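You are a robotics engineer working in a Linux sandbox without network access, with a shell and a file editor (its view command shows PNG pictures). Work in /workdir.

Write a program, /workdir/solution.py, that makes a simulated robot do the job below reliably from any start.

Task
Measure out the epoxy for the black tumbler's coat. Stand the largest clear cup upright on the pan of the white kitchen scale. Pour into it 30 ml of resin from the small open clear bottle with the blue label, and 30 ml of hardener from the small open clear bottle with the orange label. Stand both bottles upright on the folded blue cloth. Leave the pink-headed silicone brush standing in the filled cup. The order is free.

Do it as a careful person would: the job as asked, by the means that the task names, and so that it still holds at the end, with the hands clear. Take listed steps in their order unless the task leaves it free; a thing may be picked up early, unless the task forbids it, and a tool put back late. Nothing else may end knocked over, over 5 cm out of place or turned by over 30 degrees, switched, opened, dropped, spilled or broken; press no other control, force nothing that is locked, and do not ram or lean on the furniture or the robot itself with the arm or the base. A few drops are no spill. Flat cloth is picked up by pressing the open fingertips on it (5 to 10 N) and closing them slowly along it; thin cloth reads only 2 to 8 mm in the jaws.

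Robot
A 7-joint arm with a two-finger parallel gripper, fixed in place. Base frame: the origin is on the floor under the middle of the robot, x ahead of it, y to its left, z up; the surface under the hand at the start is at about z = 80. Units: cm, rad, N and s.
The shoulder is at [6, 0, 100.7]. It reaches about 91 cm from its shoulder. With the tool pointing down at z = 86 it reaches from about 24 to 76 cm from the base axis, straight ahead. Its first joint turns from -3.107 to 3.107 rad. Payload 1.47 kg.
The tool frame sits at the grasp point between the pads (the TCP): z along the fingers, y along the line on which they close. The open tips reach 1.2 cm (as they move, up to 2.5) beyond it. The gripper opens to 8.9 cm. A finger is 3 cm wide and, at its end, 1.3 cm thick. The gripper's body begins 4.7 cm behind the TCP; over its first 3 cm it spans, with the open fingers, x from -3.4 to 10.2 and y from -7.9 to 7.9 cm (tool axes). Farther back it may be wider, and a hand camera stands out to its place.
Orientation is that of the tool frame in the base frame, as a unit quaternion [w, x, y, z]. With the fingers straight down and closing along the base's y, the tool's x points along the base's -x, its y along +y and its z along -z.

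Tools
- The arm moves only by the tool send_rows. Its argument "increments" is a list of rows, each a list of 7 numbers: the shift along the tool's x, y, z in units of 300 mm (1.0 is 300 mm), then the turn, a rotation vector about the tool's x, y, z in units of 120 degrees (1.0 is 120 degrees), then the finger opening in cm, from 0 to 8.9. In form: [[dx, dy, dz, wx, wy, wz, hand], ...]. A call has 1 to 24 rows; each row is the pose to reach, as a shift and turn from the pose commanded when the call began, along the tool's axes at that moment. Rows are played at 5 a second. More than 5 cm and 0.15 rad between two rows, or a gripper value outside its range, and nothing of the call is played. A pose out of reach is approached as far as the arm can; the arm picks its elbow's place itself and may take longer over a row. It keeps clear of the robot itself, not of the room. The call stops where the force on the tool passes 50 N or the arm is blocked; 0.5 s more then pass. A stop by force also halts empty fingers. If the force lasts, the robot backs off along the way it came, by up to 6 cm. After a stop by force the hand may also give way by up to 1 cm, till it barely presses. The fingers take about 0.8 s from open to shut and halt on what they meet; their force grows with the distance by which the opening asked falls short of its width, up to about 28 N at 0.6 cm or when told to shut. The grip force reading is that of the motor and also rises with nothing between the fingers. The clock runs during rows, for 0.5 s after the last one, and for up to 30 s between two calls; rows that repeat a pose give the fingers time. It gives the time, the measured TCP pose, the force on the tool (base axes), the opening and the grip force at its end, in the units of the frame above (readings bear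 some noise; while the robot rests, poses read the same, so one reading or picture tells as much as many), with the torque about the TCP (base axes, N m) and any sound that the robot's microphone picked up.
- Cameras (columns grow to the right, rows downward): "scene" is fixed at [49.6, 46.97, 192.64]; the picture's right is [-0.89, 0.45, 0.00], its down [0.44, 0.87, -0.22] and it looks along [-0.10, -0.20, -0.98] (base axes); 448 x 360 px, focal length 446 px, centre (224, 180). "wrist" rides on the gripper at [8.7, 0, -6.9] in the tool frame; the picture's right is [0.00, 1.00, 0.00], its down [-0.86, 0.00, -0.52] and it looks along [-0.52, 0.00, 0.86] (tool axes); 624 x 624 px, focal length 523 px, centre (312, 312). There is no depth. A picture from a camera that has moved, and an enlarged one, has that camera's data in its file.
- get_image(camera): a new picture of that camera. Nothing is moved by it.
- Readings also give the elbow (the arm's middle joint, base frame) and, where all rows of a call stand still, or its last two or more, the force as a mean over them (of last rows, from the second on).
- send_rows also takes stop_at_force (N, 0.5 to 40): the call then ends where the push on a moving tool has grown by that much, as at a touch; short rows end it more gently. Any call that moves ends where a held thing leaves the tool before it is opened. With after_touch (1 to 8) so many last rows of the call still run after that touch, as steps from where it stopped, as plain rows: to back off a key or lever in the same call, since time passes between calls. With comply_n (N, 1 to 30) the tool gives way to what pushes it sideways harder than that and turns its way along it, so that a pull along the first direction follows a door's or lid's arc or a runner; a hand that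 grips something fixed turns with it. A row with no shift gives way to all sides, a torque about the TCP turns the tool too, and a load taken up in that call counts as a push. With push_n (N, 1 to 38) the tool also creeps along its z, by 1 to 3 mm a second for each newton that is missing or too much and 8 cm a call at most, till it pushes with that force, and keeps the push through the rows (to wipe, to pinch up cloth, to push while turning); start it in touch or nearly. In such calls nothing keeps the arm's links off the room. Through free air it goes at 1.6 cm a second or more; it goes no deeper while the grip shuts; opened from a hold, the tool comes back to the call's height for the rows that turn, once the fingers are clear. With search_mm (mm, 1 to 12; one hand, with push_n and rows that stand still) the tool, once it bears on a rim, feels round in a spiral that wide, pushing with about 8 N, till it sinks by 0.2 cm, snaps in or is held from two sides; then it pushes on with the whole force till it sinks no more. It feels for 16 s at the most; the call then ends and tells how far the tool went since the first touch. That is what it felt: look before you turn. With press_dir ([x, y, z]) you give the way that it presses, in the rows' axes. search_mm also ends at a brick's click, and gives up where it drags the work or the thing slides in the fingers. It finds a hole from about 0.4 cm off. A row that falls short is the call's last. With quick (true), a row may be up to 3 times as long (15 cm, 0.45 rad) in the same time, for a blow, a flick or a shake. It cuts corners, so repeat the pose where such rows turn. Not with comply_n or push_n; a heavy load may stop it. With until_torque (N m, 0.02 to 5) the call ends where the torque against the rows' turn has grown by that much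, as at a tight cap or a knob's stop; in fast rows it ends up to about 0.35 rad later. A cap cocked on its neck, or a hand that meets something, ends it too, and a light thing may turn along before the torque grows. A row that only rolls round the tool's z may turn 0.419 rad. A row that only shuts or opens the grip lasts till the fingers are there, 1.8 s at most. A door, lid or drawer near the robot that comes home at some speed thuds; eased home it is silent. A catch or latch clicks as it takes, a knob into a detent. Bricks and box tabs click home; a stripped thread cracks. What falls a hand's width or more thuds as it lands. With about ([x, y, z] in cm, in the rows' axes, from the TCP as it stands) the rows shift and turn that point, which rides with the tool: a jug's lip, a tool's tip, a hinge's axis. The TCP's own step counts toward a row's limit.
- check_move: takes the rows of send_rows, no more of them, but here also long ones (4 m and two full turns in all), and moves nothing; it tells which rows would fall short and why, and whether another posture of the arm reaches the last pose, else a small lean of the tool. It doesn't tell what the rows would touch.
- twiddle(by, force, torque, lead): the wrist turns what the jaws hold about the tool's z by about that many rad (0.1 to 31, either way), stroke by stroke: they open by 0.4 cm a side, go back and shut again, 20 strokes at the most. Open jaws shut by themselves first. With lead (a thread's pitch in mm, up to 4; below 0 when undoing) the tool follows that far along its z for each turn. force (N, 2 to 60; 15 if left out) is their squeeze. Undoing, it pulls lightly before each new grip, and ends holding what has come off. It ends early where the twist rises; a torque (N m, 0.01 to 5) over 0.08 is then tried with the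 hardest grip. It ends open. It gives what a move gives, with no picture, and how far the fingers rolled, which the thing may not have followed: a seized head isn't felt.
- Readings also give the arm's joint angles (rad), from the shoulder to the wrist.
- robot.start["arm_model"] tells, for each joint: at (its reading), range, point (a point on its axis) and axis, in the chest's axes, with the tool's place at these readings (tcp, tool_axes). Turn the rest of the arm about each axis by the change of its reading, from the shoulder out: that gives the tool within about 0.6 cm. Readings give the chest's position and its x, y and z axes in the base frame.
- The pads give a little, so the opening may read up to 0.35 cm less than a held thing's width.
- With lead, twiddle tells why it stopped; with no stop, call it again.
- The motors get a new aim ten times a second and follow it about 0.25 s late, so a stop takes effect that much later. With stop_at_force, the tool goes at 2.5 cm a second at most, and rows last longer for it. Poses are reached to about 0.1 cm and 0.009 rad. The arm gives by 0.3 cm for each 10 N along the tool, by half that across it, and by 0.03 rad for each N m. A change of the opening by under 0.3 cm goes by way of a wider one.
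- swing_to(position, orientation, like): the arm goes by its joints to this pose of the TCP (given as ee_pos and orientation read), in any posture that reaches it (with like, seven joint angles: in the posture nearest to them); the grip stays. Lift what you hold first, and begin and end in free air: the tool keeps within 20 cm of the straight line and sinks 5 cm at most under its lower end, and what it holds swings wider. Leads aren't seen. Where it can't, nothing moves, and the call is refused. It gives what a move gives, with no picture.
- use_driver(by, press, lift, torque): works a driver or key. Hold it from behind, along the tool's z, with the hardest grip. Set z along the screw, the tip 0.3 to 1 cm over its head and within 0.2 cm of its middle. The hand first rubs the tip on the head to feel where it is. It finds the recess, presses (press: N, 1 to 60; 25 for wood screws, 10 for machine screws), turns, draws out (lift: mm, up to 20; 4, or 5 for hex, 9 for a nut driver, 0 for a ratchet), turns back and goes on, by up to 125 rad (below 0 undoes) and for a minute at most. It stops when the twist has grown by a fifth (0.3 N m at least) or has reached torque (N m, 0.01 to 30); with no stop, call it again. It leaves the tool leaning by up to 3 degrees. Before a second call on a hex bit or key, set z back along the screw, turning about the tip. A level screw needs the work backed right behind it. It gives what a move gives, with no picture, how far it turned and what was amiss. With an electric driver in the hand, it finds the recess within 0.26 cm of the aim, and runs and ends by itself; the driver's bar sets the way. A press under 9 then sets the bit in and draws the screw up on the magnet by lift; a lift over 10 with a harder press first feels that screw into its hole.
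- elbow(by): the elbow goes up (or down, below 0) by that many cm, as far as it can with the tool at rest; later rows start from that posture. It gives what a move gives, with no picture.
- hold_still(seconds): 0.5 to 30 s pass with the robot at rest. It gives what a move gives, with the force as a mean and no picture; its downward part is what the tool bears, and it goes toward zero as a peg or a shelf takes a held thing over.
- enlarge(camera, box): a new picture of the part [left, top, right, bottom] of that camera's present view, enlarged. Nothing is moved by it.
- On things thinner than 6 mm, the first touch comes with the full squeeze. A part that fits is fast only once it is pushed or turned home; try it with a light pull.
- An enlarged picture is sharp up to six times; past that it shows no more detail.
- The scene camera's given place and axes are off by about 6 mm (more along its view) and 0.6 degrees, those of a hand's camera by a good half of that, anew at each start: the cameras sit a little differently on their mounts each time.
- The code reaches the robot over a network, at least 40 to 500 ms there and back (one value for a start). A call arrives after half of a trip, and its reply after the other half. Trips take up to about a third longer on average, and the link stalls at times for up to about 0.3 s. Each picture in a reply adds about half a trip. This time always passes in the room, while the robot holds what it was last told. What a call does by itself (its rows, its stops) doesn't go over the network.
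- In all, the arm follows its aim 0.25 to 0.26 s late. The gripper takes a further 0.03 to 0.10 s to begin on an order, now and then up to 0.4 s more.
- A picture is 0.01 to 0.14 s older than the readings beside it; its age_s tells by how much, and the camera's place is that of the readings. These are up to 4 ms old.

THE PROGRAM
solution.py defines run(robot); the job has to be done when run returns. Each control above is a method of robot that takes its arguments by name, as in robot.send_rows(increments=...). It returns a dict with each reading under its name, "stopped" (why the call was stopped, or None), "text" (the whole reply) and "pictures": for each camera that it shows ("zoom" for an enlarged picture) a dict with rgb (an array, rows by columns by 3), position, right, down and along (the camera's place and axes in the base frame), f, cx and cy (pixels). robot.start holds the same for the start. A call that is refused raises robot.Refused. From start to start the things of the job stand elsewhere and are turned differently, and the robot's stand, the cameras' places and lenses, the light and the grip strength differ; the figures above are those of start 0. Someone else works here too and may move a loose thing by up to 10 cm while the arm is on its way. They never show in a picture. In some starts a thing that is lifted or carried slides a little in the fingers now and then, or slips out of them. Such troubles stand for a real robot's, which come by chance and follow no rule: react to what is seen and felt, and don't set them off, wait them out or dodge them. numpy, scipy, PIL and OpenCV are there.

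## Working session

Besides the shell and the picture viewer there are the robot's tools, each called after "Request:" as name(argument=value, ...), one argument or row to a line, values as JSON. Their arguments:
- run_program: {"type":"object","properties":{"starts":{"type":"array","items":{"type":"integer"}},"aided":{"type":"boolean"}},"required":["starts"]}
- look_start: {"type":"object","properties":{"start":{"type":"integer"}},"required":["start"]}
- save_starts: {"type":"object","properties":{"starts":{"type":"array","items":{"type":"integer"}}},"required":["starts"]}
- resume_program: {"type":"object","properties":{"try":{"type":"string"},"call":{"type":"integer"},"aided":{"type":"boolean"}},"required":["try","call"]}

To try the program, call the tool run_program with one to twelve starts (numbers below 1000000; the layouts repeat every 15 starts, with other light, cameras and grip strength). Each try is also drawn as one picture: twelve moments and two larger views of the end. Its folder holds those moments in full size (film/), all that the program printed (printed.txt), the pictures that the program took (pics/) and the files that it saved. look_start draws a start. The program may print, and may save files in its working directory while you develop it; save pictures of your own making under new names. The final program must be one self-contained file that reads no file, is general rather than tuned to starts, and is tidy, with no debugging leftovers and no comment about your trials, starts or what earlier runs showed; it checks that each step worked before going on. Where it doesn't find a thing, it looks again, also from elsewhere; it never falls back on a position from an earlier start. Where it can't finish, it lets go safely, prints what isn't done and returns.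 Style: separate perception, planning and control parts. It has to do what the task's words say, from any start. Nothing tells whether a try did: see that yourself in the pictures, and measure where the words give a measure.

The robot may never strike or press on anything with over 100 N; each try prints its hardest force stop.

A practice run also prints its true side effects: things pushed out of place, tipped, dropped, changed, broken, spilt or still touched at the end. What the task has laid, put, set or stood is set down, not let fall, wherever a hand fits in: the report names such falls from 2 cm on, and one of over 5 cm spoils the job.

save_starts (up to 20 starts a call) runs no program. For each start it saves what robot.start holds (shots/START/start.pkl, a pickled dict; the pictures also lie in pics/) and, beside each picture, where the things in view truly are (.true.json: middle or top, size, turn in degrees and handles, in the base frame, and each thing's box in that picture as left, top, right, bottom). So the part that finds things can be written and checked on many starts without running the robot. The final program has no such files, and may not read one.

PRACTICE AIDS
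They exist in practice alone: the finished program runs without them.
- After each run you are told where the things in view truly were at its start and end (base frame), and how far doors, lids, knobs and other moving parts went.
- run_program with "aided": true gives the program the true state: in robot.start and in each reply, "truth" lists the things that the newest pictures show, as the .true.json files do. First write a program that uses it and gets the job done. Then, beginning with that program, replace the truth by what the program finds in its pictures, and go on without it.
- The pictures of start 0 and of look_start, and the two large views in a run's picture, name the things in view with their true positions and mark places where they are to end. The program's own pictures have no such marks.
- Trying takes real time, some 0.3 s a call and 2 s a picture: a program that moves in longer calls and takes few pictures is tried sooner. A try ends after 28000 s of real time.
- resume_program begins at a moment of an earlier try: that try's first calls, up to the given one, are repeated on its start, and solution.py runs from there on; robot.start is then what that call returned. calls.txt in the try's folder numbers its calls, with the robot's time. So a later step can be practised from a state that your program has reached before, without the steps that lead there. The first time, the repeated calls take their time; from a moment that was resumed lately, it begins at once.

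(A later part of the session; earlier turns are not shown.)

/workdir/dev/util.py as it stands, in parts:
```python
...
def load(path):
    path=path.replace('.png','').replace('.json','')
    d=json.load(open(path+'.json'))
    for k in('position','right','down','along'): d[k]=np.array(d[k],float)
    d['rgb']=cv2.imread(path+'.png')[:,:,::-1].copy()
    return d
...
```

```bash
cd /workdir && wc -l dev/src/* && cat dev/src/0_head.py dev/src/5_job.py
```

```text
   67 dev/src/0_head.py
  345 dev/src/1_perception.py
  222 dev/src/2_reading.py
  346 dev/src/3_planning.py
  143 dev/src/4_control.py
  491 dev/src/5_job.py
 1614 total
"""Measure 30 ml each of resin and hardener into the large cup on the kitchen scale.

The file has four parts: perception (pictures to places and readings), planning (places to
poses and paths), control (poses to robot calls) and the job, which ties them together.
Lengths are in cm and angles in rad; places are in the base frame unless a name says otherwise.
"""
from collections import namedtuple
from functools import lru_cache, partial
from itertools import product

import cv2
import numpy as np
from scipy.optimize import least_squares
from scipy.spatial.transform import Rotation

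LABELS = {'resin': 'blue', 'hardener': 'orange'}
THINGS = ('scale', 'cloth', 'cup', 'resin', 'hardener', 'brush')

# Sizes of the things. Heights are counted from the surface that a thing stands on.
TABLE_Z = 80.0
PAN_Z = TABLE_Z + 1.8
BUTTON_Z = PAN_Z + 0.1
CLOTH_Z = TABLE_Z + 2.0
CupShape = namedtuple('CupShape', 'height rim floor')
LARGE_CUP = CupShape(9.0, 4.13, 3.25)
SMALL_CUP = CupShape(6.6, 3.02, 2.35)
CUP_FLOOR = 0.4
BOTTLE_HEIGHT, BOTTLE_RADIUS, SHOULDER_HEIGHT, LIP_RADIUS = 13.8, 2.6, 11.2, 1.17
RING_HEIGHT, RING_INNER, RING_OUTER = 12.2, 1.12, 1.45
RING_EDGES = (0.14, 0.06, 0.30)  # over RING_HEIGHT: the outer edge, and the two ends of the hole
BRUSH_LENGTH, BRUSH_AXIS = 15.5, 0.5
HEAD_LENGTH, HEAD_WIDTH, HEAD_THICKNESS = 3.6, 1.9, 0.65
CLOTH_SIDE = 15.5
SCALE_SIZE, SCALE_OFFSET = (17.0, 22.0), 1.8
DISPLAY_SIZE, BUTTON_RADIUS, BUTTON_OFFSET, PAN_OFFSET = (6.0, 2.4), 0.9, 5.5, 10.5

UP = np.array([0.0, 0.0, 1.0])
deg = np.radians

Pose = namedtuple('Pose', 'p R')


def level(angle):
    """The horizontal unit vector with this heading."""
    return np.array([np.cos(angle), np.sin(angle), 0.0])


def heading_of(vector):
    return float(np.arctan2(vector[1], vector[0]))


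def at_height(place, z):
    return np.array([place[0], place[1], z], float)


def apart(a, b):
    """The horizontal distance between two places."""
    return float(np.hypot(a[0] - b[0], a[1] - b[1]))


def turn(vector):
    return Rotation.from_rotvec(vector).as_matrix()


def turn_between(a, b):
    """The rotation vector, in the axes of a, that takes the orientation a to b."""
    return Rotation.from_matrix(a.T @ b).as_rotvec()


# ======================================================================================
# The job
# ======================================================================================

# The weight of 30 ml of each part; resin is the denser one.
GRAMS = {'resin': 31.0, 'hardener': 30.0}
# The least and the most that the opening reads in each grasp.
ON_RIM, ON_CUP, ON_BOTTLE, ON_HANDLE = (0.3, 1.8), (6.8, 8.2), (4.6, 5.7), (0.45, 1.5)


class Job:
    def __init__(self, robot):
        self.arm, self.world = Arm(robot), World()
        self.doses = {name: Dose(grams) for name, grams in GRAMS.items()}
        self.view, self.viewed_from, self.seen = None, None, set()
        self.held, self.grasp, self.widths = None, None, None
        self.head_breadth, self.head_bias = None, None
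        self.doubted = {}
        self.prepared, self.handle_juts = False, True
        self.weight_without_brush = None

    # ---- looking

    def snap(self):
        self.view, self.viewed_from = View(self.arm.picture(), self.world.mount), self.arm.pose

    def look(self, *names):
        """Take a picture and find the named things in it, or all; gives the names of those seen."""
        self.snap()
        self.seen = self.world.update(self.view, names or [name for name in THINGS if name != self.held])
        if not names:
            self.world.note_small_cups(self.view)
        return self.seen

    def go_look(self, pose):
        if np.linalg.norm(pose.p - self.arm.pose.p) > 1 or np.linalg.norm(turn_between(pose.R, self.arm.pose.R)) > 0.05:
            self.arm.swing(pose)
        if self.arm.order < WIDE_OPEN:
            self.arm.grip(WIDE_OPEN)
        return self.look()

    def search(self, names):
        """Sweep over the workplace until these things have been seen."""
        self.world.lost = set(names)
        for poses in search_poses():
            for pose in poses:
                self.go_look(pose)
            if not self.world.lost:
                break

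    def glimpse(self, name):
        """Look for a thing round its last place, from above and from aside; tells if it was seen well."""
        if name not in self.world.things:
            return False
        for height, swerve in ((26, 0), (38, 0), (28, 40), (28, -40)):
            target = self.middle_of(name)
            if name in self.go_look(view_pose(target, TABLE_Z + height + (6 if name == 'cloth' else 0), deg(swerve))):
                if apart(self.middle_of(name), target) < 5:
                    return True
        return False

    def middle_of(self, name):
        place, heading = self.world.things[name][:2]
        return place - level(heading) * {'scale': PAN_OFFSET * 0.7, 'brush': BRUSH_LENGTH / 2}.get(name, 0)

    def locate(self, name):
        """Where a thing is now."""
        if not self.glimpse(name):
            self.search([name])
            if not self.glimpse(name):
                raise Missing(f'the {name} is not to be seen')
        return self.world.things[name]

    def doubt(self, name, place):
        """Break off to look for a thing afresh, unless that was done before and showed it in this very place."""
        if apart(self.doubted.get(name, SHOULDER), place) > 1:
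            self.doubted[name] = place
            raise Setback(f'the {name} is not where it was')

    def calibrate(self):
        """Find how the hand's camera sits on its mount by viewing the scale from several sides."""
        for _ in range(2):
            looks = []
            for pose in calibration_poses(self.locate('scale')):
                self.arm.swing(pose)
                if self.look('scale'):
                    looks.append((self.view, self.world.things['scale']))
            mount = fit_mount(looks) if len(looks) >= 3 else None
            if mount is not None:
                self.world.mount = mount
                return

    def prepare(self):
        self.search(THINGS)
        self.calibrate()
        self.locate('cloth')
        self.world.align_scene(View(self.arm.robot.start['pictures']['scene']))
        self.prepared = True

    def weigh(self):
        """Read the scale in the last picture, or else from other sides."""
        for swerve in (30, -30, 60, -60, None):
            grams = read_display(self.view, self.world.things['scale'])
            if grams is not None or swerve is None:
                return grams
            self.go_look(view_pose(display_of(self.world.things['scale']), CRUISE_Z, deg(swerve)))

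    # ---- taking and leaving

    def choose(self, approaches, name):
        """The best of the approaches that the arm can make from where it is."""
        self.arm.raise_elbow()
        for approach in ranked(approaches, self.world.obstacles(but=name)):
            waiting = shifted(approach.pose, approach.back)
            if self.arm.reaches([aloft(waiting), waiting, approach.pose, aloft(approach.pose)]):
                return approach
        raise OutOfReach(f'the arm finds no way with the {name}')

    def drift(self, name, expected):
        """Look whether a thing is still where it was; gives the small correction that the picture shows."""
        if not self.look(name):
            self.doubt(name, expected.place)
        now = self.world.things[name]
        if apart(now.place, expected.place) > 1.5 or abs(np.sin(now.heading - expected.heading)) > 0.1:
            raise Setback(f'the {name} has been moved')
        return now.place - expected.place

    def reach_for(self, name, approaches):
        """Bring the open fingers to just before a thing, checking on the way that it stays put."""
        sighting = self.locate(name)
        approach = self.choose(approaches(sighting), name)
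        self.grasp, self.arm.order = approach, approach.opening
        waiting = shifted(approach.pose, approach.back)
        self.arm.travel(waiting)
        correction = self.drift(name, sighting)
        for pose, step in ((waiting, 3.5), (shifted(approach.pose, 0.6 * approach.back), 1.5)):
            self.arm.settle(shifted(pose, correction), step)
            correction = self.drift(name, sighting)
        return approach._replace(pose=shifted(approach.pose, correction))

    def take(self, name, approach, widths):
        """Shut the fingers on a thing; gently round the cup, whose body is thin."""
        self.held, self.grasp, self.widths = name, approach._replace(pose=self.arm.pose), widths
        if widths == ON_CUP:
            self.arm.grip_gently(ON_CUP[0])
        else:
            self.arm.grip(0)
        self.check_grip()

    def has_grip(self):
        return max(self.widths[0], self.arm.order + 0.1) < self.arm.opening < self.widths[1]

    def check_grip(self):
        if not self.has_grip():
            raise Setback(f'the {self.held} is not in the fingers')

    def lift(self, aside=np.zeros(3)):
        self.arm.move(shifted(self.arm.pose, 2 * UP), step=1.0)
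        self.check_grip()
        clear = shifted(self.arm.pose, aside + 7 * UP)
        self.arm.move(clear, self.arm.above(clear), step=2.5)
        self.arm.unwind()
        self.check_grip()

    def set_down(self, approach, height=2.5):
        """Lower the held thing, with care from this height on, until it bears; let go and back away."""
        self.arm.settle(shifted(approach.pose, height * UP), step=2.5)
        self.check_grip()
        if not self.arm.lower_to_touch(approach.pose.p[2]):
            raise Setback(f'nothing bears the {self.held}')
        self.let_go(approach)

    def let_go(self, approach):
        self.arm.grip(approach.opening)
        self.held = None
        self.arm.move(shifted(self.arm.pose, approach.back), step=2.0)
        self.arm.rise()

    def fetch(self, name, approaches, widths, best):
        """Lay a thing that has come to lie out of easy reach on a spot that is known to be free."""
        approach = self.reach_for(name, approaches)
        self.arm.settle(shifted(approach.pose, 2.5 * UP), step=1.5)
        self.arm.lower_to_touch(approach.pose.p[2] + 0.4)
        self.take(name, approach, widths)
        self.lift()
        thing, spots = self.world.things[name], self.world.free_spots(but=name)
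        landing = self.choose(layings(self.grasp, self.middle_of(name), thing.heading, spots, best), name)
        self.arm.travel(landing.pose)
        self.world.things[name] = thing._replace(place=at_height(landing.pose.p, TABLE_Z))
        self.set_down(landing, height=10)

    def make_safe(self):
        """Put what is still held back where it was taken, and lift the hand clear."""
        if self.held:
            self.arm.wait(0.5)
            if self.has_grip() and np.linalg.norm(self.arm.pose.p - self.grasp.pose.p) > 0.6:
                self.arm.rise()
                as_taken = turn(UP * (hand_heading(self.arm.pose) - hand_heading(self.grasp.pose))) @ self.grasp.pose.R
                self.arm.move(Pose(self.arm.pose.p, as_taken))
                self.arm.travel(self.grasp.pose)
                self.arm.move(shifted(self.grasp.pose, 4 * UP))
                self.arm.lower_to_touch(self.grasp.pose.p[2])
            self.let_go(self.grasp)
        elif self.grasp and np.linalg.norm(self.arm.pose.p - self.grasp.pose.p) < 0.9 * np.linalg.norm(self.grasp.back):
            self.arm.move(shifted(self.grasp.pose, self.grasp.back), step=2.0)
        self.arm.rise()

    # ---- the cup

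    def cup_is_on_pan(self):
        pan = self.locate('scale').place
        cup = self.world.things.get('cup')
        if cup and apart(cup.place, pan) < 3.5 and 'cup' not in self.seen:
            cup = self.locate('cup')
        return cup is not None and apart(cup.place, pan) < 3.5 and not cup.tilt

    def check_scale(self):
        """Look at the scale past the held cup."""
        scale = self.world.things['scale']
        for pitch in (82, 92):
            self.arm.move(view_pose(display_of(scale), CRUISE_Z + 3, 0.0, deg(pitch)))
            self.check_grip()
            if self.look('scale') or display_text(self.view, scale)[1] > 0.6:
                return
        self.doubt('scale', scale.place)

    def move_cup(self):
        try:
            approach = self.reach_for('cup', cup_grasps)
        except OutOfReach:
            self.fetch('cup', cup_fetches, ON_CUP, deg(120))
            approach = self.reach_for('cup', cup_grasps)
        cup = self.world.things['cup']
        self.arm.settle(approach.pose, step=1.5)
        self.world.cup_may_lie = True
        self.take('cup', approach, ON_CUP if approach.opening == WIDE_OPEN else ON_RIM)
        self.lift()
        self.check_scale()
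        pan = self.world.things['scale'].place
        landing = self.choose(cup_landings(cup, approach, pan), 'cup')
        self.arm.travel(landing.pose)
        self.world.things['cup'] = Sighting(pan, 0.0, 0.0)
        self.set_down(landing)

    # ---- the bottles

    def bottle_is_on_cloth(self, name):
        return self.world.lies_on('cloth', self.locate(name).place, margin=BOTTLE_RADIUS - 1)

    def bottle_hold(self, hold):
        """How the bottle sits in the hand, after any slide that the last picture shows."""
        seen = held_bottle(self.view, LABELS[self.held], self.viewed_from)
        if seen is None or np.linalg.norm(seen.point - hold.point) < 0.2:
            return hold
        self.doses[self.held].distrust(1.5 + max(0.0, np.degrees(seen.pitch - hold.pitch)))
        return seen

    def take_bottle(self, name):
        approach = self.reach_for(name, partial(bottle_grasps, scale=self.world.things['scale']))
        self.arm.settle(approach.pose, step=1.5)
        self.take(name, approach, ON_BOTTLE)
        self.snap()
        hand = self.arm.pose
        seen = held_bottle(self.view, LABELS[name], hand)
        ring = seen.point if seen else (self.world.things[name].place + RING_HEIGHT * UP - hand.p) @ hand.R * [1, 0, 1]
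        self.lift()
        return Hold(ring, hand_pitch(hand))

    def choose_spout(self, hold):
        self.arm.raise_elbow()
        for heading in pour_headings(self.world.things['scale'], swerve_of(self.arm.pose))[:12]:
            spout = Spout(hold, self.world.things['cup'].place, heading)
            if self.arm.reaches([aloft(spout.pose(0)), *map(spout.pose, (0, 30, 65, 105))]):
                return spout
        raise Setback('the arm cannot pour there')

    def sees_cup_from(self, spout):
        """Look at the cup past the held bottle, if need be with the bottle tilted out of the way."""
        for tilt in (0, 20):
            self.arm.move(spout.pose(tilt))
            self.check_grip()
            if self.look('cup'):
                return self.world.things['cup'].place[2] == PAN_Z
        return False

    def come_to_cup(self, hold):
        """Bring the bottle beside the cup, and check both once more."""
        for _ in range(4):
            spout = self.choose_spout(hold)
            self.arm.travel(spout.pose(0))
            if not self.sees_cup_from(spout):
                raise Setback('the cup is not on the scale')
            if not held_bottle(self.view, LABELS[self.held], self.viewed_from):
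                self.doubt(self.held, spout.cup)
            hold, cup = self.bottle_hold(hold), self.world.things['cup'].place
            if apart(cup, spout.cup) < 1.5:
                return Spout(hold, cup, spout.heading)
        raise Setback('the cup keeps moving')

    def read_tilted(self, spout, before):
        """Read the scale while the bottle rests just short of pouring, or else from farther back."""
        rest = spout.tilt_of(self.arm.pose)
        for tilt in (rest, rest - 5, 58, 48, 38, 25):
            if tilt < rest:
                self.arm.follow(spout.path(self.arm.pose, tilt))
            self.snap()
            shown = read_display(self.view, self.world.things['scale'])
            if shown is not None and before - 3 <= shown <= before + 60:
                return shown
        raise Setback('the scale cannot be read')

    def read_settled(self, spout, before):
        """Read the scale until it shows the same twice running."""
        readings = [self.read_tilted(spout, before)]
        while len(readings) < 2 or readings[-1] != readings[-2] and len(readings) < 5:
            self.arm.wait(1.5)
            readings.append(self.read_tilted(spout, before))
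        return readings[-1]

    def pour(self, dose, hold):
        """Pour in short tilts, reading the scale after each, until the dose is in the cup."""
        spout = self.come_to_cup(hold)
        try:
            for tilt in (22, 44, 66):
                self.arm.follow(spout.path(self.arm.pose, tilt))
                self.arm.raise_elbow()
            self.snap()
            for _ in range(20):
                spout = spout._replace(hold=self.bottle_hold(spout.hold))
                tilt = dose.next_tilt()
                if dose.done or tilt > 115:
                    break
                if abs(tilt - spout.REST - spout.tilt_of(self.arm.pose)) > 3.5:
                    self.arm.follow(spout.path(self.arm.pose, tilt - spout.REST))
                if not self.arm.reaches(spout.pulse(tilt)):
                    raise Setback('the arm cannot tilt the bottle far enough')
                self.arm.follow(spout.pulse(tilt))
                self.check_grip()
                dose.learn(tilt, self.read_settled(spout, dose.tare + dose.poured))
        finally:
            self.arm.follow(spout.path(self.arm.pose, 0))
        return spout.hold

    def stand_on_cloth(self, hold, cloth):
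        name, side = self.held, swerve_of(self.arm.pose)
        taken = [other.place for key, other in self.world.things.items()
                 if key in LABELS and key != name and self.world.lies_on('cloth', other.place, -2)]
        self.snap()
        hold = self.bottle_hold(hold)
        self.arm.rise()
        landing = self.choose(bottle_landings(hold, cloth, side, taken), name)
        self.arm.travel(landing.pose)
        if shows_cloth_moved(View(self.arm.picture('scene'), self.world.scene_mount), cloth):
            self.doubt('cloth', cloth.place)
        self.world.things[name] = Sighting(landing.pose.p + landing.pose.R @ bottle_point(hold, 0), 0.0, 0.0)
        self.set_down(landing)

    def use_bottle(self, name):
        """Pour what is still missing from a bottle and stand it on the cloth."""
        dose, cloth = self.doses[name], self.locate('cloth')
        if not dose.done:
            if not self.cup_is_on_pan():
                self.move_cup()
                if not self.cup_is_on_pan():
                    raise Setback('the cup is not on the scale')
            shown = self.weigh()
            if shown is None:
                raise Setback('the scale cannot be read')
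            dose.begin(shown)
        hold = self.take_bottle(name)
        if not dose.done:
            hold = self.pour(dose, hold)
        self.stand_on_cloth(hold, cloth)

    # ---- the brush

    def brush_is_in_cup(self):
        if self.weight_without_brush is None:
            return False
        cup = self.locate('cup')
        if shows_pink(self.view, cup.place + 2 * UP, LARGE_CUP.floor):
            return True
        self.locate('scale')
        return (self.weigh() or 0) > self.weight_without_brush + 3

    def gauge_head(self, hold):
        """Learn from the brush just taken whether its head lies flat or on edge, and by how much it is misjudged."""
        self.snap()
        for breadth in (HEAD_WIDTH, HEAD_THICKNESS):
            head = held_head(self.view, self.arm.pose, breadth)
            if head is not None:
                self.head_breadth = breadth
                self.head_bias = head - (hold.point - HEAD_LENGTH * hand_turn(0, hold.pitch)[0])
                return
        raise Setback('the head of the brush is not before the fingers')

    def brush_hold(self, hold):
        """The brush's tip and slant in the hand, after any slip since this hold that the last picture shows."""
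        head = held_head(self.view, self.arm.pose, self.head_breadth)
        if head is None:
            raise Setback('the brush has turned in the fingers')
        head, pinch = head - self.head_bias, hold.point - BRUSH_GRIP * hand_turn(0, hold.pitch)[0]
        along = (head - pinch) / np.linalg.norm(head - pinch)
        return Hold(head + HEAD_LENGTH * along, float(np.arctan2(along[0], along[2])))

    def take_brush(self):
        """Pinch the handle as deep as the pads can go: past the table's edge, if the handle juts out over it."""
        try:
            approach = self.reach_for('brush', partial(brush_grasps, juts=self.handle_juts))
        except OutOfReach:
            self.handle_juts = False
            self.fetch('brush', brush_fetches, ON_HANDLE, 0.0)
            approach = self.reach_for('brush', partial(brush_grasps, juts=False))
        self.arm.settle(shifted(approach.pose, 2.5 * UP), step=1.5)
        self.arm.lower_to_touch(approach.pose.p[2] - 0.5)
        if self.handle_juts and self.arm.pose.p[2] > approach.pose.p[2] - 0.3:
            self.handle_juts = False
            raise Setback('the brush does not jut out over an edge')
        self.take('brush', approach, ON_HANDLE)
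        hand, brush = self.arm.pose, self.world.things['brush']
        hold = Hold((brush.place + BRUSH_AXIS * UP - hand.p) @ hand.R * [1, 0, 1], hand_pitch(hand))
        self.gauge_head(hold)
        self.lift(brush_departure(brush, self.world.obstacles(but='brush')))
        return hold

    def choose_brush_heading(self, hold, cup):
        self.arm.raise_elbow()
        for heading in brush_headings(cup, swerve_of(self.arm.pose)):
            if self.arm.reaches(brush_route(hold, cup, heading)):
                return heading
        raise Setback('the arm finds no way with the brush')

    def move_brush(self):
        self.locate('scale')
        self.weight_without_brush = self.weigh() or np.inf
        hold, cup = self.take_brush(), self.world.things['cup']
        heading = self.choose_brush_heading(hold, cup.place)
        self.arm.travel(brush_route(hold, cup.place, heading)[0])
        cup = cup.place + self.drift('cup', cup)
        self.arm.settle(brush_route(self.brush_hold(hold), cup, heading)[1])
        self.snap()
        *way, landing = brush_route(self.brush_hold(hold), cup, heading)[1:]
        self.arm.move(*way, step=1.5)
        self.arm.lower_to_touch(landing.p[2], 2.0)
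        self.let_go(Approach(landing, -4 * landing.R[:, 2], 2.8, 0.0))

    # ---- the whole

    def steps(self):
        """What is to be done, how to tell that it is, and how to do it."""
        yield 'find the things', lambda: self.prepared, self.prepare
        yield 'stand the cup on the scale', self.cup_is_on_pan, self.move_cup
        for name, dose in self.doses.items():
            yield (f'pour the {name} and stand its bottle on the cloth',
                   lambda name=name, dose=dose: dose.done and self.bottle_is_on_cloth(name),
                   partial(self.use_bottle, name))
        yield 'stand the brush in the cup', self.brush_is_in_cup, self.move_brush

    def achieve(self, is_done, do=None, tries=8):
        """Repeat a step until it is seen to be done; tells if it is."""
        while tries >= 0:
            try:
                self.make_safe()
                if is_done():
                    return True
                if tries:
                    do()
            except (Setback, self.arm.robot.Refused, ValueError, LookupError, cv2.error) as setback:
                print(f'Setback: {setback}')
                if isinstance(setback, Missing):
                    tries = min(tries, 2)
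            tries -= 1
        return False

    def work(self):
        """Do the job and look it over; gives what is not done. Without the first two steps, no other makes sense."""
        steps = list(self.steps())
        for number, (_, is_done, do) in enumerate(steps):
            if not self.achieve(is_done, do) and number < 2:
                return [aim for aim, _, _ in steps[number:]]
        return ([aim for aim, is_done, _ in steps if not self.achieve(is_done, tries=0)]
                + [f'pour no more than 30 ml of {name}' for name, dose in self.doses.items() if dose.overdone])


def run(robot):
    job = Job(robot)
    undone = job.work()
    print('Poured: ' + ', '.join(f'{dose.poured} g of {name}' for name, dose in job.doses.items()))
    print('Not done: ' + '; '.join(undone) if undone else 'Done.')
```

```bash
cd /workdir && sed -n 225,300p runs/056_start605/calls.txt | cut -c1-200; ls runs/056_start605/pics | tail -150 | head -60
```

```text
225 439.5 s send_rows
226 441.9 s send_rows
227 443.9 s send_rows
228 445.7 s send_rows
229 448.4 s swing_to
230 450.0 s elbow
231 451.6 s send_rows
232 452.0 s get_image
233 457.3 s send_rows
234 457.7 s get_image
235 463.4 s swing_to
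236 464.8 s elbow
237 465.2 s get_image
238 468.9 s elbow
239 469.3 s check_move
240 472.2 s send_rows
241 472.6 s get_image
242 475.1 s send_rows
243 475.6 s get_image
244 477.4 s send_rows
245 478.5 s send_rows
246 478.9 s get_image
247 480.6 s send_rows
248 484.4 s send_rows
249 486.1 s send_rows
250 486.5 s get_image
251 488.2 s send_rows
252 491.3 s send_rows
253 492.8 s hold_still
254 494.5 s send_rows
255 496.2 s send_rows
256 499.7 s send_rows
257 501.2 s elbow
258 503.2 s send_rows
259 503.6 s get_image
260 506.7 s get_image
261 510.1 s get_image
262 515.7 s swing_to
263 517.1 s elbow
264 517.5 s get_image
265 521.5 s swing_to
266 522.0 s get_image
267 527.2 s swing_to
268 528.8 s elbow
269 529.2 s get_image
270 535.0 s swing_to
271 536.5 s elbow
272 537.0 s get_image
273 542.8 s swing_to
274 543.3 s get_image
275 548.8 s swing_to
276 549.2 s get_image
277 554.8 s swing_to
278 555.2 s get_image
279 560.4 s swing_to
280 560.8 s get_image
281 565.6 s swing_to
282 566.2 s get_image
283 573.6 s swing_to
284 574.1 s get_image
285 579.9 s swing_to
286 580.3 s get_image
287 585.5 s swing_to
288 585.9 s get_image
289 590.8 s swing_to
290 591.3 s get_image
291 597.3 s swing_to
292 597.8 s get_image
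293 603.2 s swing_to
294 603.7 s get_image
295 609.6 s swing_to
296 610.0 s get_image
297 614.7 s swing_to
298 615.2 s get_image
299 619.6 s swing_to
300 620.0 s get_image
253_wrist.json
253_wrist.png
257_wrist.json
257_wrist.png
259_wrist.json
259_wrist.png
262_wrist.json
262_wrist.png
264_wrist.json
264_wrist.png
266_wrist.json
266_wrist.png
271_scene.json
271_scene.png
280_wrist.json
280_wrist.png
284_wrist.json
284_wrist.png
287_wrist.json
287_wrist.png
291_wrist.json
291_wrist.png
293_wrist.json
293_wrist.png
296_wrist.json
296_wrist.png
301_wrist.json
301_wrist.png
311_wrist.json
311_wrist.png
312_wrist.json
312_wrist.png
313_wrist.json
313_wrist.png
317_wrist.json
317_wrist.png
319_wrist.json
319_wrist.png
322_wrist.json
322_wrist.png
325_wrist.json
325_wrist.png
328_wrist.json
328_wrist.png
330_wrist.json
330_wrist.png
332_wrist.json
332_wrist.png
334_wrist.json
334_wrist.png
336_wrist.json
336_wrist.png
339_wrist.json
339_wrist.png
341_wrist.json
341_wrist.png
343_wrist.json
343_wrist.png
345_wrist.json
345_wrist.png
```

```bash
cd /workdir && cat dev/src/3_planning.py
```

```text
# ======================================================================================
# Planning
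# ======================================================================================

SHOULDER = np.array([6.0, 0.0, 0.0])
CRUISE_Z = TABLE_Z + 25.0
CAMERA_DOWN = deg(59)
WIDE_OPEN = 8.9
HAND_MARGIN = 1.0  # by which the boxes that stand for the hand are larger than it
BOTTLE_PITCH, BOTTLE_GRIP = deg(30), 7.5
BRUSH_GRIP, BRUSH_LEAN = 13.0, deg(28)
PAD_CORNER = np.array([-1.5, 0.0, 2.45])

# A way to take or leave a thing: the hand's pose there, the vector from it to where the hand
# waits, the opening of the fingers round the thing, and how awkward it is for the arm.
Approach = namedtuple('Approach', 'pose back opening cost')


def bearing(place):
    return heading_of(place - SHOULDER)


def hand_turn(heading, pitch):
    """The fingers point along the heading and this far below the horizon, with the camera above."""
    z = level(heading) * np.cos(pitch) - UP * np.sin(pitch)
    x = level(heading) * np.sin(pitch) + UP * np.cos(pitch)
    return np.column_stack([x, np.cross(z, x), z])


def hand_heading(pose):
    return heading_of(np.cross(UP, pose.R[:, 1]))


def hand_pitch(pose):
    return float(np.arctan2(-pose.R[2, 2], pose.R[2, 0]))


def swerve_of(pose):
    """How far the hand's heading is turned from the arm's."""
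    return (hand_heading(pose) - bearing(pose.p) + np.pi) % (2 * np.pi) - np.pi


def shifted(pose, vector):
    return Pose(pose.p + vector, pose.R)


def aloft(pose):
    return Pose(at_height(pose.p, max(pose.p[2], CRUISE_Z)), pose.R)


def line(start, end, step=3.5, swivel=0.12):
    """Poses along the straight line, no farther from each other than the step and the swivel."""
    vector = turn_between(start.R, end.R)
    count = int(np.ceil(max(np.linalg.norm(end.p - start.p) / step, np.linalg.norm(vector) / swivel, 1)))
    return [Pose(start.p + (end.p - start.p) * share, start.R @ turn(vector * share))
            for share in np.arange(1, count + 1) / count]


def view_pose(target, z, swerve=0.0, pitch=CAMERA_DOWN):
    """A pose within easy reach from which the camera looks down on the target."""
    heading = bearing(target) + swerve
    place = target - 6.0 * level(heading)
    reach = np.clip(apart(place, SHOULDER), 41, 70)
    return Pose(at_height(SHOULDER + reach * level(bearing(place)), z), hand_turn(heading, pitch))


def search_poses():
    """Views of the workplace: first one sweep over it, then its sides, its near and its far part."""
    rounds = [((85, 57, 29, 1), 52, 54), ((-27, 110), 52, 54), ((95, 71, 43, 15, -13), 42, 59),
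              ((-10, 15, 40, 65, 90), 64, 48)]
    return [[Pose(at_height(SHOULDER + reach * level(deg(angle)), TABLE_Z + 38), hand_turn(deg(angle), deg(pitch)))
             for angle in angles] for angles, reach, pitch in rounds]


def calibration_poses(scale):
    """Views of the scale's button from differently turned hands, near and far, in several parts of the picture."""
    poses = []
    for swerve, height, ahead, aside in ((-70, 24, 5, 0), (-35, 42, 12, 12), (0, 24, 6, 3), (35, 42, 12, -12),
                                         (70, 24, 0, 0)):
        heading = bearing(scale.place) + deg(swerve)
        target = button_of(scale) - ahead * level(heading) + aside * level(heading + np.pi / 2)
        poses.append(view_pose(target, TABLE_Z + height, deg(swerve)))
    return poses


def box_points(xs, ys, zs):
    return np.array(list(product(*(np.linspace(a, b, int(np.ceil((b - a) / 2.2)) + 1) for a, b in (xs, ys, zs)))))


@lru_cache(maxsize=None)
def hand_points(opening):
    """Points in the tool frame that fill the fingers, the gripper's body and the wrist."""
    gap = opening / 2
    fingers = [box_points((-1.5, 1.5), ys, (-4.7, 2.4)) for ys in ((gap, gap + 1.4), (-gap - 1.4, -gap))]
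    return np.vstack(fingers + [box_points((-3.4, 10.2), (-7.9, 7.9), (-7.7, -4.7)),
                                box_points((-7, 5), (-6, 6), (-19, -11)),
                                box_points((-9, -3), (-10, 10), (-28, -23))])


def room(points, obstacles):
    """The least distance from the points to the obstacles; below zero where they overlap."""
    least = np.inf
    for place, radius, top in obstacles:
        side, above = np.hypot(*(points[:, :2] - place[:2]).T) - radius, points[:, 2] - top
        least = min(least, np.where((side > 0) & (above > 0), np.hypot(side, above), np.maximum(side, above)).min())
    return least


def ranked(approaches, obstacles):
    """The approaches that do not run into a thing, with the best first: room round the hand counts most, then ease."""
    rated = []
    for approach in approaches:
        points = hand_points(approach.opening) @ approach.pose.R.T + approach.pose.p
        gap = room(np.vstack([points + approach.back * share for share in (0, 0.33, 0.67, 1)]), obstacles)
        if gap > -HAND_MARGIN:
            rated.append(approach._replace(cost=approach.cost + max(0.0, 3.0 - gap) ** 2))
    return sorted(rated, key=lambda approach: approach.cost)


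def rim_pinches(cup):
    """Pinches of the upright cup's wall at the rim, with the pads leaning as the wall does."""
    for swerve, pitch, side in product(range(-80, 81, 20), (65, 50, 80), (1, -1)):
        heading = bearing(cup.place) + deg(swerve)
        place = cup.place + side * 3.9 * level(heading - np.pi / 2) - 0.5 * level(heading) + 8.6 * UP
        pose = Pose(place, turn(level(heading) * side * deg(5)) @ hand_turn(heading, deg(pitch)))
        yield Approach(pose, 7 * UP, 4.0, abs(swerve) / 50 + abs(pitch - 65) / 20)


def body_grasps(cup):
    """Grasps round the cup's body that come from the side and a little from above, once the cup is upright."""
    foot, R = cup_frame(cup)
    for roll, (pitch, height) in product((0, 10, -10, 20, -20), ((25, 6.2), (18, 5.8))):
        heading = (cup.heading if cup.tilt else bearing(cup.place)) + deg(roll)
        pose = Pose(foot + R @ (height * UP - 0.6 * level(heading)), R @ hand_turn(heading, deg(pitch)))
        yield Approach(pose, -7 * pose.R[:, 2], WIDE_OPEN, 8 + abs(roll) / 15 + abs(pitch - 25) / 10)


def cup_grasps(cup):
    """A lying cup is taken by its body; so is one that stands too far off for a pinch."""
    return [*([] if cup.tilt else rim_pinches(cup)), *body_grasps(cup)]


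def cup_landings(cup, grasp, pan):
    """Ways to stand the cup, which was taken with this grasp, upright on the pan."""
    foot, R = cup_frame(cup)
    hand = Pose(R.T @ (grasp.pose.p - foot), R.T @ grasp.pose.R)
    for swerve in range(-80, 81, 10):
        yaw = turn(UP * (bearing(pan) + deg(swerve) - hand_heading(hand)))
        pose = Pose(pan + yaw @ hand.p, yaw @ hand.R)
        if grasp.opening == WIDE_OPEN:
            yield Approach(pose, -7 * pose.R[:, 2], grasp.opening, abs(abs(swerve) - 40) / 30)
        else:
            yield Approach(pose, 7 * UP, grasp.opening, abs(deg(swerve) - swerve_of(grasp.pose)) + abs(swerve) / 100)


def side_cost(swerve, side):
    """A nearly level hand is best turned well aside, where the wrist is not stretched, and stays on its side."""
    return abs(abs(swerve) - 50) / 30 + (2.5 if swerve * side < 0 else 0)


def bottle_grasps(bottle, scale):
    """Grasps round the bottle's body, if possible from the side away from the scale."""
    side = np.sign(bearing(scale.place) - bearing(bottle.place))
    for swerve in (*range(-90, -29, 10), *range(30, 91, 10)):
        R = hand_turn(bearing(bottle.place) + deg(swerve), BOTTLE_PITCH)
        yield Approach(Pose(bottle.place + BOTTLE_GRIP * UP, R), -9 * R[:, 2], 7.6, side_cost(swerve, side))


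def bottle_point(hold, height, forward=0.0):
    """The point of a held bottle at this height over its foot and this far before its axis, in the tool frame."""
    return hold.point + np.array([forward, 0, height - RING_HEIGHT]) @ hand_turn(0, hold.pitch)


def bottle_landings(hold, cloth, side, taken):
    """Ways to stand the held bottle on the cloth; the first bottle leaves the nearer places free."""
    spots = [(k, 4.9 if k % 2 else 3.8, 0.0) for k in range(8)] + [(k, 6.5, 4.0) for k in range(1, 8, 2)]
    for (k, distance, edgy), swerve in product(spots, (*range(-80, -29, 10), *range(30, 81, 10))):
        offset = distance * level(cloth.heading + k * np.pi / 4)
        spot = cloth.place + offset
        if all(apart(spot, other) > 2 * BOTTLE_RADIUS + 1.2 for other in taken):
            R = hand_turn(bearing(spot) + deg(swerve), hold.pitch)
            far = offset @ level(bearing(spot) + deg(70)) * (-1 if taken else 1)
            yield Approach(Pose(spot - R @ bottle_point(hold, 0), R), -9 * R[:, 2], 7.6,
                           side_cost(swerve, side) + edgy - far / 4)


def pour_headings(scale, side):
    """Headings for pouring, best first. Near the scale's own, the hand's camera sees the display through the cup."""
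    def cost(heading):
        swerve = np.degrees(heading - bearing(scale.place))
        return (abs(np.degrees(abs(heading - scale.heading)) - 25) / 10 + max(0, 27 - abs(swerve)) / 4
                + (3 if swerve * side < 0 else 0))
    return sorted(bearing(scale.place) + deg([*range(-60, -19, 4), *range(20, 61, 4)]), key=cost)


class Spout(namedtuple('Spout', 'hold cup heading')):
    """Poses of the hand that tilt a held bottle forward over the cup. Tilts are in degrees."""

    REST = 9

    def pose(self, tilt, closer=0.0):
        """The lip comes in over the cup as the bottle tilts."""
        before = np.interp(tilt, (0, 30, 50, 65, 75), (9.0, 6.0, 3.5, 2.0, 1.5)) - closer
        above = np.interp(tilt, (0, 30, 50, 65, 78, 90), (16.0, 11.5, 7.5, 5.0, 3.4, 2.6)) - closer / 2
        lip = self.cup - before * level(self.heading) + (LARGE_CUP.height + above) * UP
        R = hand_turn(self.heading, self.hold.pitch + deg(tilt))
        return Pose(lip - R @ bottle_point(self.hold, BOTTLE_HEIGHT, LIP_RADIUS), R)

    def tilt_of(self, hand):
        return np.degrees(hand_pitch(hand) - self.hold.pitch)

    def path(self, hand, tilt):
        start = self.tilt_of(hand)
        return [self.pose(each) for each in np.linspace(start, tilt, int(abs(tilt - start) / 5) + 2)[1:]]

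    def pulse(self, tilt):
        """One short pour, which ends at rest where the camera sees the display through the cup's wall."""
        rest = tilt - self.REST
        return ([self.pose(tilt - less) for less in (6, 4, 2, *[0] * 11, 4)]
                + [self.pose(rest, closer) for closer in (0, 0.5, *[1.0] * 7)])


def brush_pinch(brush, pitch):
    """A pinch near the handle's end, with the pads' lowest corner level with the surface."""
    R = hand_turn(brush.heading, pitch)
    return Pose(brush.place - BRUSH_GRIP * level(brush.heading) - R @ PAD_CORNER, R)


def brush_grasps(brush, juts):
    """A flat hand gets the handle deep between its pads if that juts out over an edge. On a surface a steep hand
    holds better; it comes from over the head, to keep that in view."""
    flat, steep = (brush_pinch(brush, deg(pitch)) for pitch in (35, 72))
    return [Approach(flat, 6 * UP, 3.4, side_cost(np.degrees(swerve_of(flat)), 0) + (0 if juts else 9)),
            Approach(steep, 6 * UP + 3.5 * level(brush.heading), 3.4, 0.8)]


def brush_departure(brush, obstacles):
    """The sideways part of the brush's lift: head first, where that leads farther over the table and is free."""
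    ahead = level(brush.heading)
    way = brush.place + np.outer(np.arange(-BRUSH_LENGTH, 7.1, 1.5), ahead)
    before, after = (apart(brush.place + (shift - BRUSH_GRIP) * ahead, SHOULDER) for shift in (0, 7))
    return 7 * ahead if before < after < 66 and room(way, obstacles) > 2 else np.zeros(3)


def brush_headings(cup, side):
    """Headings that leave the brush leaning clear of the display, best first; the hand stays on its side."""
    return bearing(cup) + np.copysign(1, side) * deg([70, 90, 50, 110, -70, -90, -50, -110])


def brush_route(hold, cup, heading):
    """The held brush comes level over the cup, where the camera sees past it. Its tip goes in over the rim and down
    to the cup's floor, while the brush rises to its lean."""
    poses = [Pose(at_height(cup - 11 * level(heading), CRUISE_Z), hand_turn(heading, min(hold.pitch, deg(55))))]
    for height, lean in ((LARGE_CUP.height + 2.5, BRUSH_LEAN + deg(22)), (5.5, BRUSH_LEAN + deg(8)),
                         (CUP_FLOOR + 1.8, BRUSH_LEAN), (CUP_FLOOR + 0.3, BRUSH_LEAN)):
        R = hand_turn(heading, hold.pitch + np.pi / 2 - lean)
        poses.append(Pose(cup + 1.9 * level(heading) + height * UP - R @ hold.point, R))
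    return poses


def slanted_grasps(middle, heading, point, opening, rolls):
    """Grasps of a lying thing from either end that bring a point of the hand to its middle. The flatter the hand,
    the farther the arm reaches."""
    for end, pitch, roll in product((0, np.pi), (72, 55, 38), rolls):
        R = turn(level(heading) * deg(roll)) @ hand_turn(heading + end, deg(pitch))
        yield Approach(Pose(middle - R @ point, R), -6 * R[:, 2], opening, (72 - pitch) / 15 + abs(roll) / 8)


def brush_fetches(brush):
    return slanted_grasps(brush.place - BRUSH_LENGTH / 2 * level(brush.heading), brush.heading, PAD_CORNER, 3.4, [0])


def cup_fetches(cup):
    foot, R = cup_frame(cup)
    middle = foot + LARGE_CUP.height / 2 * R[:, 2] + 0.5 * UP
    return slanted_grasps(middle, cup.heading, [1.2, 0, 1.4], WIDE_OPEN, [0, 20, -20]) if cup.tilt else []


def layings(grasp, middle, heading, spots, best):
    """Ways to lay a thing on one of the spots: within easy reach, and best turned by this angle from the arm."""
    for spot, angle in product(spots, deg(np.arange(-180, 180, 20))):
        yaw = turn(UP * (bearing(spot) + angle - heading))
        pose = Pose(spot + yaw @ (grasp.pose.p - middle), yaw @ grasp.pose.R)
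        cost = 3 * abs(abs(angle) - best) + max(0.0, apart(spot, SHOULDER) - 55) / 3 + apart(spot, middle) / 8
        yield Approach(pose, yaw @ grasp.back, grasp.opening, cost)


class Dose:
    """Chooses the tilt, in degrees, of each short pour, and learns from the scale at which tilt the flow begins."""

    FLOW, DEGREES_PER_GRAM, EARLIEST_ONSET = 0.75, 0.15, 84.0

    def __init__(self, grams):
        self.target, self.tare, self.poured = grams, None, 0
        self.onset, self.flowing = self.EARLIEST_ONSET, False
        self.unseen = 0.0  # grams that may be in the cup although the scale does not show them yet

    def begin(self, shown):
        """Start from this reading with a bottle that is taken anew, and so with care."""
        self.tare = shown if self.tare is None else self.tare
        self.poured, self.unseen = shown - self.tare, 0.0
        self.onset, self.flowing = min(self.onset, self.EARLIEST_ONSET), False

    @property
    def missing(self):
        return self.target - self.poured

    @property
    def done(self):
        return self.missing < 0.7

    @property
    def overdone(self):
        return self.missing < -0.12 * self.target

    @property
    def portion(self):
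        """The grams that the next pour is to give."""
        rest = self.missing - self.unseen
        return max(rest, 1.0) if rest <= 3.5 else min(12 if self.flowing else 7, 0.65 * rest)

    def excess(self, grams):
        """How far past the onset a pour must go to give these grams: the level sinks, and the lip acts as a weir."""
        return self.DEGREES_PER_GRAM * (self.poured + self.unseen + grams / 2) + (grams / self.FLOW) ** (2 / 3)

    def next_tilt(self):
        return self.onset + self.excess(self.portion)

    def learn(self, tilt, shown):
        """Take in the reading after a pour. The first low one may lag behind, and the one after it may count two
        pours, so neither tells of the onset."""
        grams = shown - self.tare - self.poured
        short = grams < 0.4 * self.portion
        if short == (self.unseen > 0):
            error = tilt - self.excess(max(grams, 0.3)) - self.onset
            self.onset += min(error * (0.7 if self.flowing else 1), 1.5 if self.missing > 12 else 0.9)
        self.unseen = min(self.unseen + self.portion, self.missing) - grams if short else 0.0
        self.flowing = self.flowing or grams > 2
        self.poured += grams

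    def distrust(self, degrees):
        """The bottle's tilt may be this much more than it is taken to be."""
        self.onset -= degrees
        self.flowing = False
```

```bash
cd /workdir && cat dev/src/4_control.py; cat dev/pv.py; cat dev/build.py; ls dev dev/data | head -120
```

```text
# ======================================================================================
# Control
# ======================================================================================

MAX_ROWS = 24


class Setback(Exception):
    """A step did not go as it should."""


class Missing(Setback):
    """A search of the whole workplace did not show a thing."""


class OutOfReach(Setback):
    """The arm can make none of the ways to take or leave a thing."""


class Arm:
    """Moves the hand through poses in the base frame."""

    def __init__(self, robot):
        self.robot, self.reply, self.order = robot, robot.start, WIDE_OPEN

    @property
    def pose(self):
        w, x, y, z = self.reply['orientation']
        return Pose(np.array(self.reply['ee_pos'], float), Rotation.from_quat([x, y, z, w]).as_matrix())

    @property
    def opening(self):
        return self.reply['opening']

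    def rows(self, poses):
        now = self.pose
        return [[*map(float, (pose.p - now.p) @ now.R / 30), *map(float, turn_between(now.R, pose.R) / deg(120)),
                 float(self.order)] for pose in poses]

    def reaches(self, poses):
        return not self.robot.check_move(increments=self.rows(poses)).get('would fall short')

    def follow(self, waypoints, step=4.5):
        """Go through the waypoints along straight lines, by five steps a second."""
        poses = [pose for start, end in zip([self.pose, *waypoints], waypoints) for pose in line(start, end, step)]
        for first in range(0, len(poses), MAX_ROWS):
            part = poses[first:first + MAX_ROWS]
            self.reply = self.robot.send_rows(increments=self.rows(part))
            if self.reply['stopped']:
                raise Setback(self.reply['stopped'])
            if np.linalg.norm(self.pose.p - part[-1].p) > 1.5:
                raise Setback('the arm fell short of its aim')

    def move(self, *waypoints, step=3.5):
        self.follow(waypoints, step)

    def settle(self, pose, step=3.5):
        """Move to a pose, and make up for what the arm misses it by."""
        self.move(pose, step=step)
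        if np.linalg.norm(self.pose.p - pose.p) > 0.15:
            self.move(pose)

    def above(self, pose):
        """A pose clear of all things: straight over this one or, where that is out of reach, nearer to the arm."""
        for inward in (0, 3, 6, 9):
            high = shifted(aloft(pose), -inward * level(bearing(pose.p)))
            if apart(high.p, SHOULDER) < 60 or self.reaches([high]):
                break
        return high

    def rise(self):
        """Go up clear of all things; a hand that is pitched past the vertical comes back on the way."""
        pose = self.pose
        if pose.p[2] < CRUISE_Z - 1.5:
            past = hand_pitch(pose) > deg(90)
            self.move(self.above(Pose(pose.p, hand_turn(hand_heading(pose), deg(75))) if past else pose))

    def unwind(self):
        """Turn the hand about the vertical, away from the end of the wrist's travel, where the arm is not stretched."""
        roll, pose = self.reply['joint angles'][6], self.pose
        if abs(roll) > 2.3:
            near = shifted(pose, -max(0.0, apart(pose.p, SHOULDER) - 58) * level(bearing(pose.p)))
            self.move(near, Pose(near.p, turn(UP * np.sign(roll) * np.pi / 2) @ pose.R))

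    def raise_elbow(self):
        """Undo the elbow's drift to the side."""
        if abs(self.reply['joint angles'][2]) > 0.45:
            try:
                self.reply = self.robot.elbow(by=30)
            except self.robot.Refused:
                pass

    def travel(self, pose):
        """Go high over the table to above a pose, with the elbow up."""
        self.rise()
        self.raise_elbow()
        self.move(aloft(pose))
        self.raise_elbow()

    def swing(self, pose):
        """Take the empty hand to a pose high over the table, with the elbow up and the wrist unwound."""
        self.rise()
        x, y, z, w = map(float, Rotation.from_matrix(pose.R).as_quat())
        try:
            self.reply = self.robot.swing_to(position=[*map(float, pose.p)], orientation=[w, x, y, z],
                                             like=[bearing(pose.p), 0, 0, 1.5, 0, 1.2, 0])
        except self.robot.Refused:
            self.unwind()
            self.move(pose)
        if self.reply['stopped']:
            raise Setback(self.reply['stopped'])
        self.raise_elbow()

    def grip(self, opening):
        self.order = opening
        self.reply = self.robot.send_rows(increments=[[0, 0, 0, 0, 0, 0, float(opening)]] * 2)

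    def grip_gently(self, narrowest, force=11.0):
        """Shut the fingers step by step until they press with this force."""
        for opening in np.arange(self.opening - 0.7, narrowest - 0.5, -0.35):
            self.grip(opening)
            self.wait(0.5)
            if self.reply['grip_force'] > force:
                break

    def lower_to_touch(self, z, force=3.0):
        """Go down until something bears, slowly near the height z, where that should be. Tells if it did."""
        now = self.pose
        heights = [*np.arange(now.p[2], z + 0.8, -0.45)[1:], *np.arange(min(now.p[2], z + 0.8), z - 0.9, -0.15)[1:]]
        for first in range(0, len(heights), MAX_ROWS):
            poses = [Pose(at_height(now.p, height), now.R) for height in heights[first:first + MAX_ROWS]]
            self.reply = self.robot.send_rows(increments=self.rows(poses), stop_at_force=force)
            if self.reply['stopped']:
                return True
        return False

    def wait(self, seconds):
        self.reply = self.robot.hold_still(seconds=seconds)

    def picture(self, camera='wrist'):
        return self.robot.get_image(camera=camera)['pictures'][camera]
import sys,glob,cv2,numpy as np
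sys.path.insert(0,'/workdir/dev'); from util import *
# pv.py RUN first last [cols]: wrist pictures by their order among get_image calls, labelled with call numbers
d=sys.argv[1]; a,b=int(sys.argv[2]),int(sys.argv[3])
fs=sorted(glob.glob(f'/workdir/runs/{d}/pics/*.png'),key=lambda f:int(f.split('/')[-1].split('_')[0]))[2:]
calls=[l.split() for l in open(f'/workdir/runs/{d}/calls.txt') if 'get_image' in l]
print(len(fs),len(calls))
A=[]
for f,c in zip(fs,calls):
    if a<=int(c[0])<=b and 'wrist' in f:
        im=cv2.resize(cv2.imread(f)[:,:,::-1].copy(),(312,312),interpolation=cv2.INTER_AREA); cv2.putText(im,f'{d[-3:]} #{c[0]} {f.split("/")[-1][:3]}',(5,18),0,0.55,(255,0,0),2); A.append(im)
save('pv.png',tile(A,int(sys.argv[4]) if len(sys.argv)>4 else 4))
import sys,glob
s=''.join(open(f).read() for f in sorted(glob.glob('/workdir/dev/src/[0-9]_*.py')))
for extra in sys.argv[1:]: s+='\n\n'+open(f'/workdir/dev/{extra}.py').read()
open('/workdir/solution.py','w').write(s)
compile(s,'solution.py','exec'); print(len(s.splitlines()),'lines')
dev:
bp.py
build.py
collect.py
data
e1.py
e2.py
e3.py
e4.py
e5.py
e6.py
e7.py
e8.py
ed.py
exp1.py
exp10.py
exp11.py
exp12.py
exp13.py
exp2.py
exp3.py
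exp4.py
exp5.py
exp6.py
exp7.py
exp8.py
exp9.py
exp9a.py
exp9b.py
fin.py
final_a.py
final_b.py
final_c.py
gaps.py
inks.pkl
kin.py
lg.sh
lib0.py
lint.py
log.py
nopour.py
pourpics.py
pv.py
sheet.py
simdose.py
src
src_b
src_c
src_final_a
src_v024
src_v034
sum.sh
t1.py
t2.py
t3.py
t4.py
t5.py
t6.py
to.py
tp.py
tr.py
tr2.py
tr3.py
tr4.py
tr5.py
ts.py
util.py

dev/data:
014
015
016
017
022pics
024
029_75
029_78
029_80
030_84
030_87
030_88
034_84
034_89
034_96
034_98
038_200
038_205
040_313
040_418
046
293_wrist.json
293_wrist.png
295_wrist.json
295_wrist.png
299_wrist.json
299_wrist.png
301_wrist.json
301_wrist.png
304_wrist.json
304_wrist.png
306_wrist.json
306_wrist.png
308_wrist.json
308_wrist.png
311_wrist.json
311_wrist.png
edge
edge2
held_a_0.pkl
held_a_1.pkl
held_a_2.pkl
held_b_0.pkl
held_b_1.pkl
lying
lying77
rings41.pkl
rings42.pkl
rings43.pkl
rings44.pkl
```

```bash
cd /workdir && python3 dev/pv.py 056_start605 236 265 4; cp view/pv.png view/pv1.png; ls runs/056_start605/pics | wc -l; grep -c get_image runs/056_start605/calls.txt; python3 - <<'E'
import json,glob
for f in sorted(glob.glob('runs/056_start605/pics/*_wrist.json'),key=lambda f:int(f.split('/')[-1].split('_')[0]))[-75:-40]:
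    j=json.load(open(f)); print(f[-15:],{k:(v if not isinstance(v,list) else [round(x,2) for x in v]) for k,v in j.items() if k in('position','along','time_s')})
E
```

```text
137 137
278
137
/251_wrist.json {'position': [44.38, 32.48, 97.37], 'along': [-0.27, -0.74, -0.62]}
/253_wrist.json {'position': [44.38, 32.48, 97.37], 'along': [-0.27, -0.74, -0.62]}
/257_wrist.json {'position': [44.39, 32.3, 97.54], 'along': [-0.26, -0.73, -0.63]}
/259_wrist.json {'position': [44.39, 32.3, 97.54], 'along': [-0.26, -0.73, -0.63]}
/262_wrist.json {'position': [44.33, 32.23, 97.69], 'along': [-0.26, -0.72, -0.65]}
/264_wrist.json {'position': [44.33, 32.23, 97.69], 'along': [-0.26, -0.72, -0.65]}
/266_wrist.json {'position': [38.96, 17.5, 111.4], 'along': [0.17, 0.47, -0.86]}
/280_wrist.json {'position': [13.68, 44.19, 116.36], 'along': [0.0, -0.0, -1.0]}
/284_wrist.json {'position': [41.97, 26.72, 116.29], 'along': [0.0, -0.0, -1.0]}
/287_wrist.json {'position': [58.51, -4.36, 116.39], 'along': [0.0, 0.0, -1.0]}
/291_wrist.json {'position': [55.54, -9.42, 116.09], 'along': [0.29, 0.29, -0.91]}
/293_wrist.json {'position': [55.75, -9.4, 99.67], 'along': [0.28, 0.29, -0.92]}
/296_wrist.json {'position': [55.62, -9.63, 97.34], 'along': [0.29, 0.29, -0.91]}
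/301_wrist.json {'position': [55.53, -9.59, 92.87], 'along': [0.29, 0.29, -0.91]}
/311_wrist.json {'position': [41.43, 27.51, 116.41], 'along': [0.0, -0.0, -1.0]}
/312_wrist.json {'position': [41.43, 27.51, 116.41], 'along': [0.0, -0.0, -1.0]}
/313_wrist.json {'position': [41.43, 27.51, 116.41], 'along': [0.0, -0.0, -1.0]}
/317_wrist.json {'position': [58.53, -4.25, 116.32], 'along': [-0.0, -0.0, -1.0]}
/319_wrist.json {'position': [58.5, -4.29, 128.33], 'along': [-0.0, 0.0, -1.0]}
/322_wrist.json {'position': [58.86, -5.72, 118.41], 'along': [-0.0, 0.0, -1.0]}
/325_wrist.json {'position': [59.1, -3.04, 118.39], 'along': [0.0, 0.01, -1.0]}
/328_wrist.json {'position': [10.72, 54.67, 128.73], 'along': [0.01, 0.09, -1.0]}
/330_wrist.json {'position': [35.82, 46.11, 128.66], 'along': [0.05, 0.08, -1.0]}
/332_wrist.json {'position': [54.05, 26.67, 128.68], 'along': [0.07, 0.04, -1.0]}
/334_wrist.json {'position': [60.94, 1.03, 128.68], 'along': [0.08, 0.0, -1.0]}
/336_wrist.json {'position': [54.93, -24.83, 128.71], 'along': [0.08, -0.04, -1.0]}
/339_wrist.json {'position': [-12.83, 51.71, 128.63], 'along': [-0.03, 0.08, -1.0]}
/341_wrist.json {'position': [1.99, 45.66, 128.37], 'along': [-0.0, -0.0, -1.0]}
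/343_wrist.json {'position': [20.79, 43.34, 128.36], 'along': [0.0, -0.0, -1.0]}
/345_wrist.json {'position': [39.42, 31.25, 128.4], 'along': [0.0, 0.0, -1.0]}
/347_wrist.json {'position': [50.27, 11.94, 128.4], 'along': [0.0, 0.0, -1.0]}
/349_wrist.json {'position': [50.7, -10.34, 128.39], 'along': [-0.0, 0.0, -1.0]}
/352_wrist.json {'position': [70.85, -11.42, 128.95], 'along': [0.18, -0.03, -0.98]}
/354_wrist.json {'position': [69.48, 17.0, 129.05], 'along': [0.19, 0.05, -0.98]}
/356_wrist.json {'position': [56.29, 42.35, 129.0], 'along': [0.15, 0.12, -0.98]}
```

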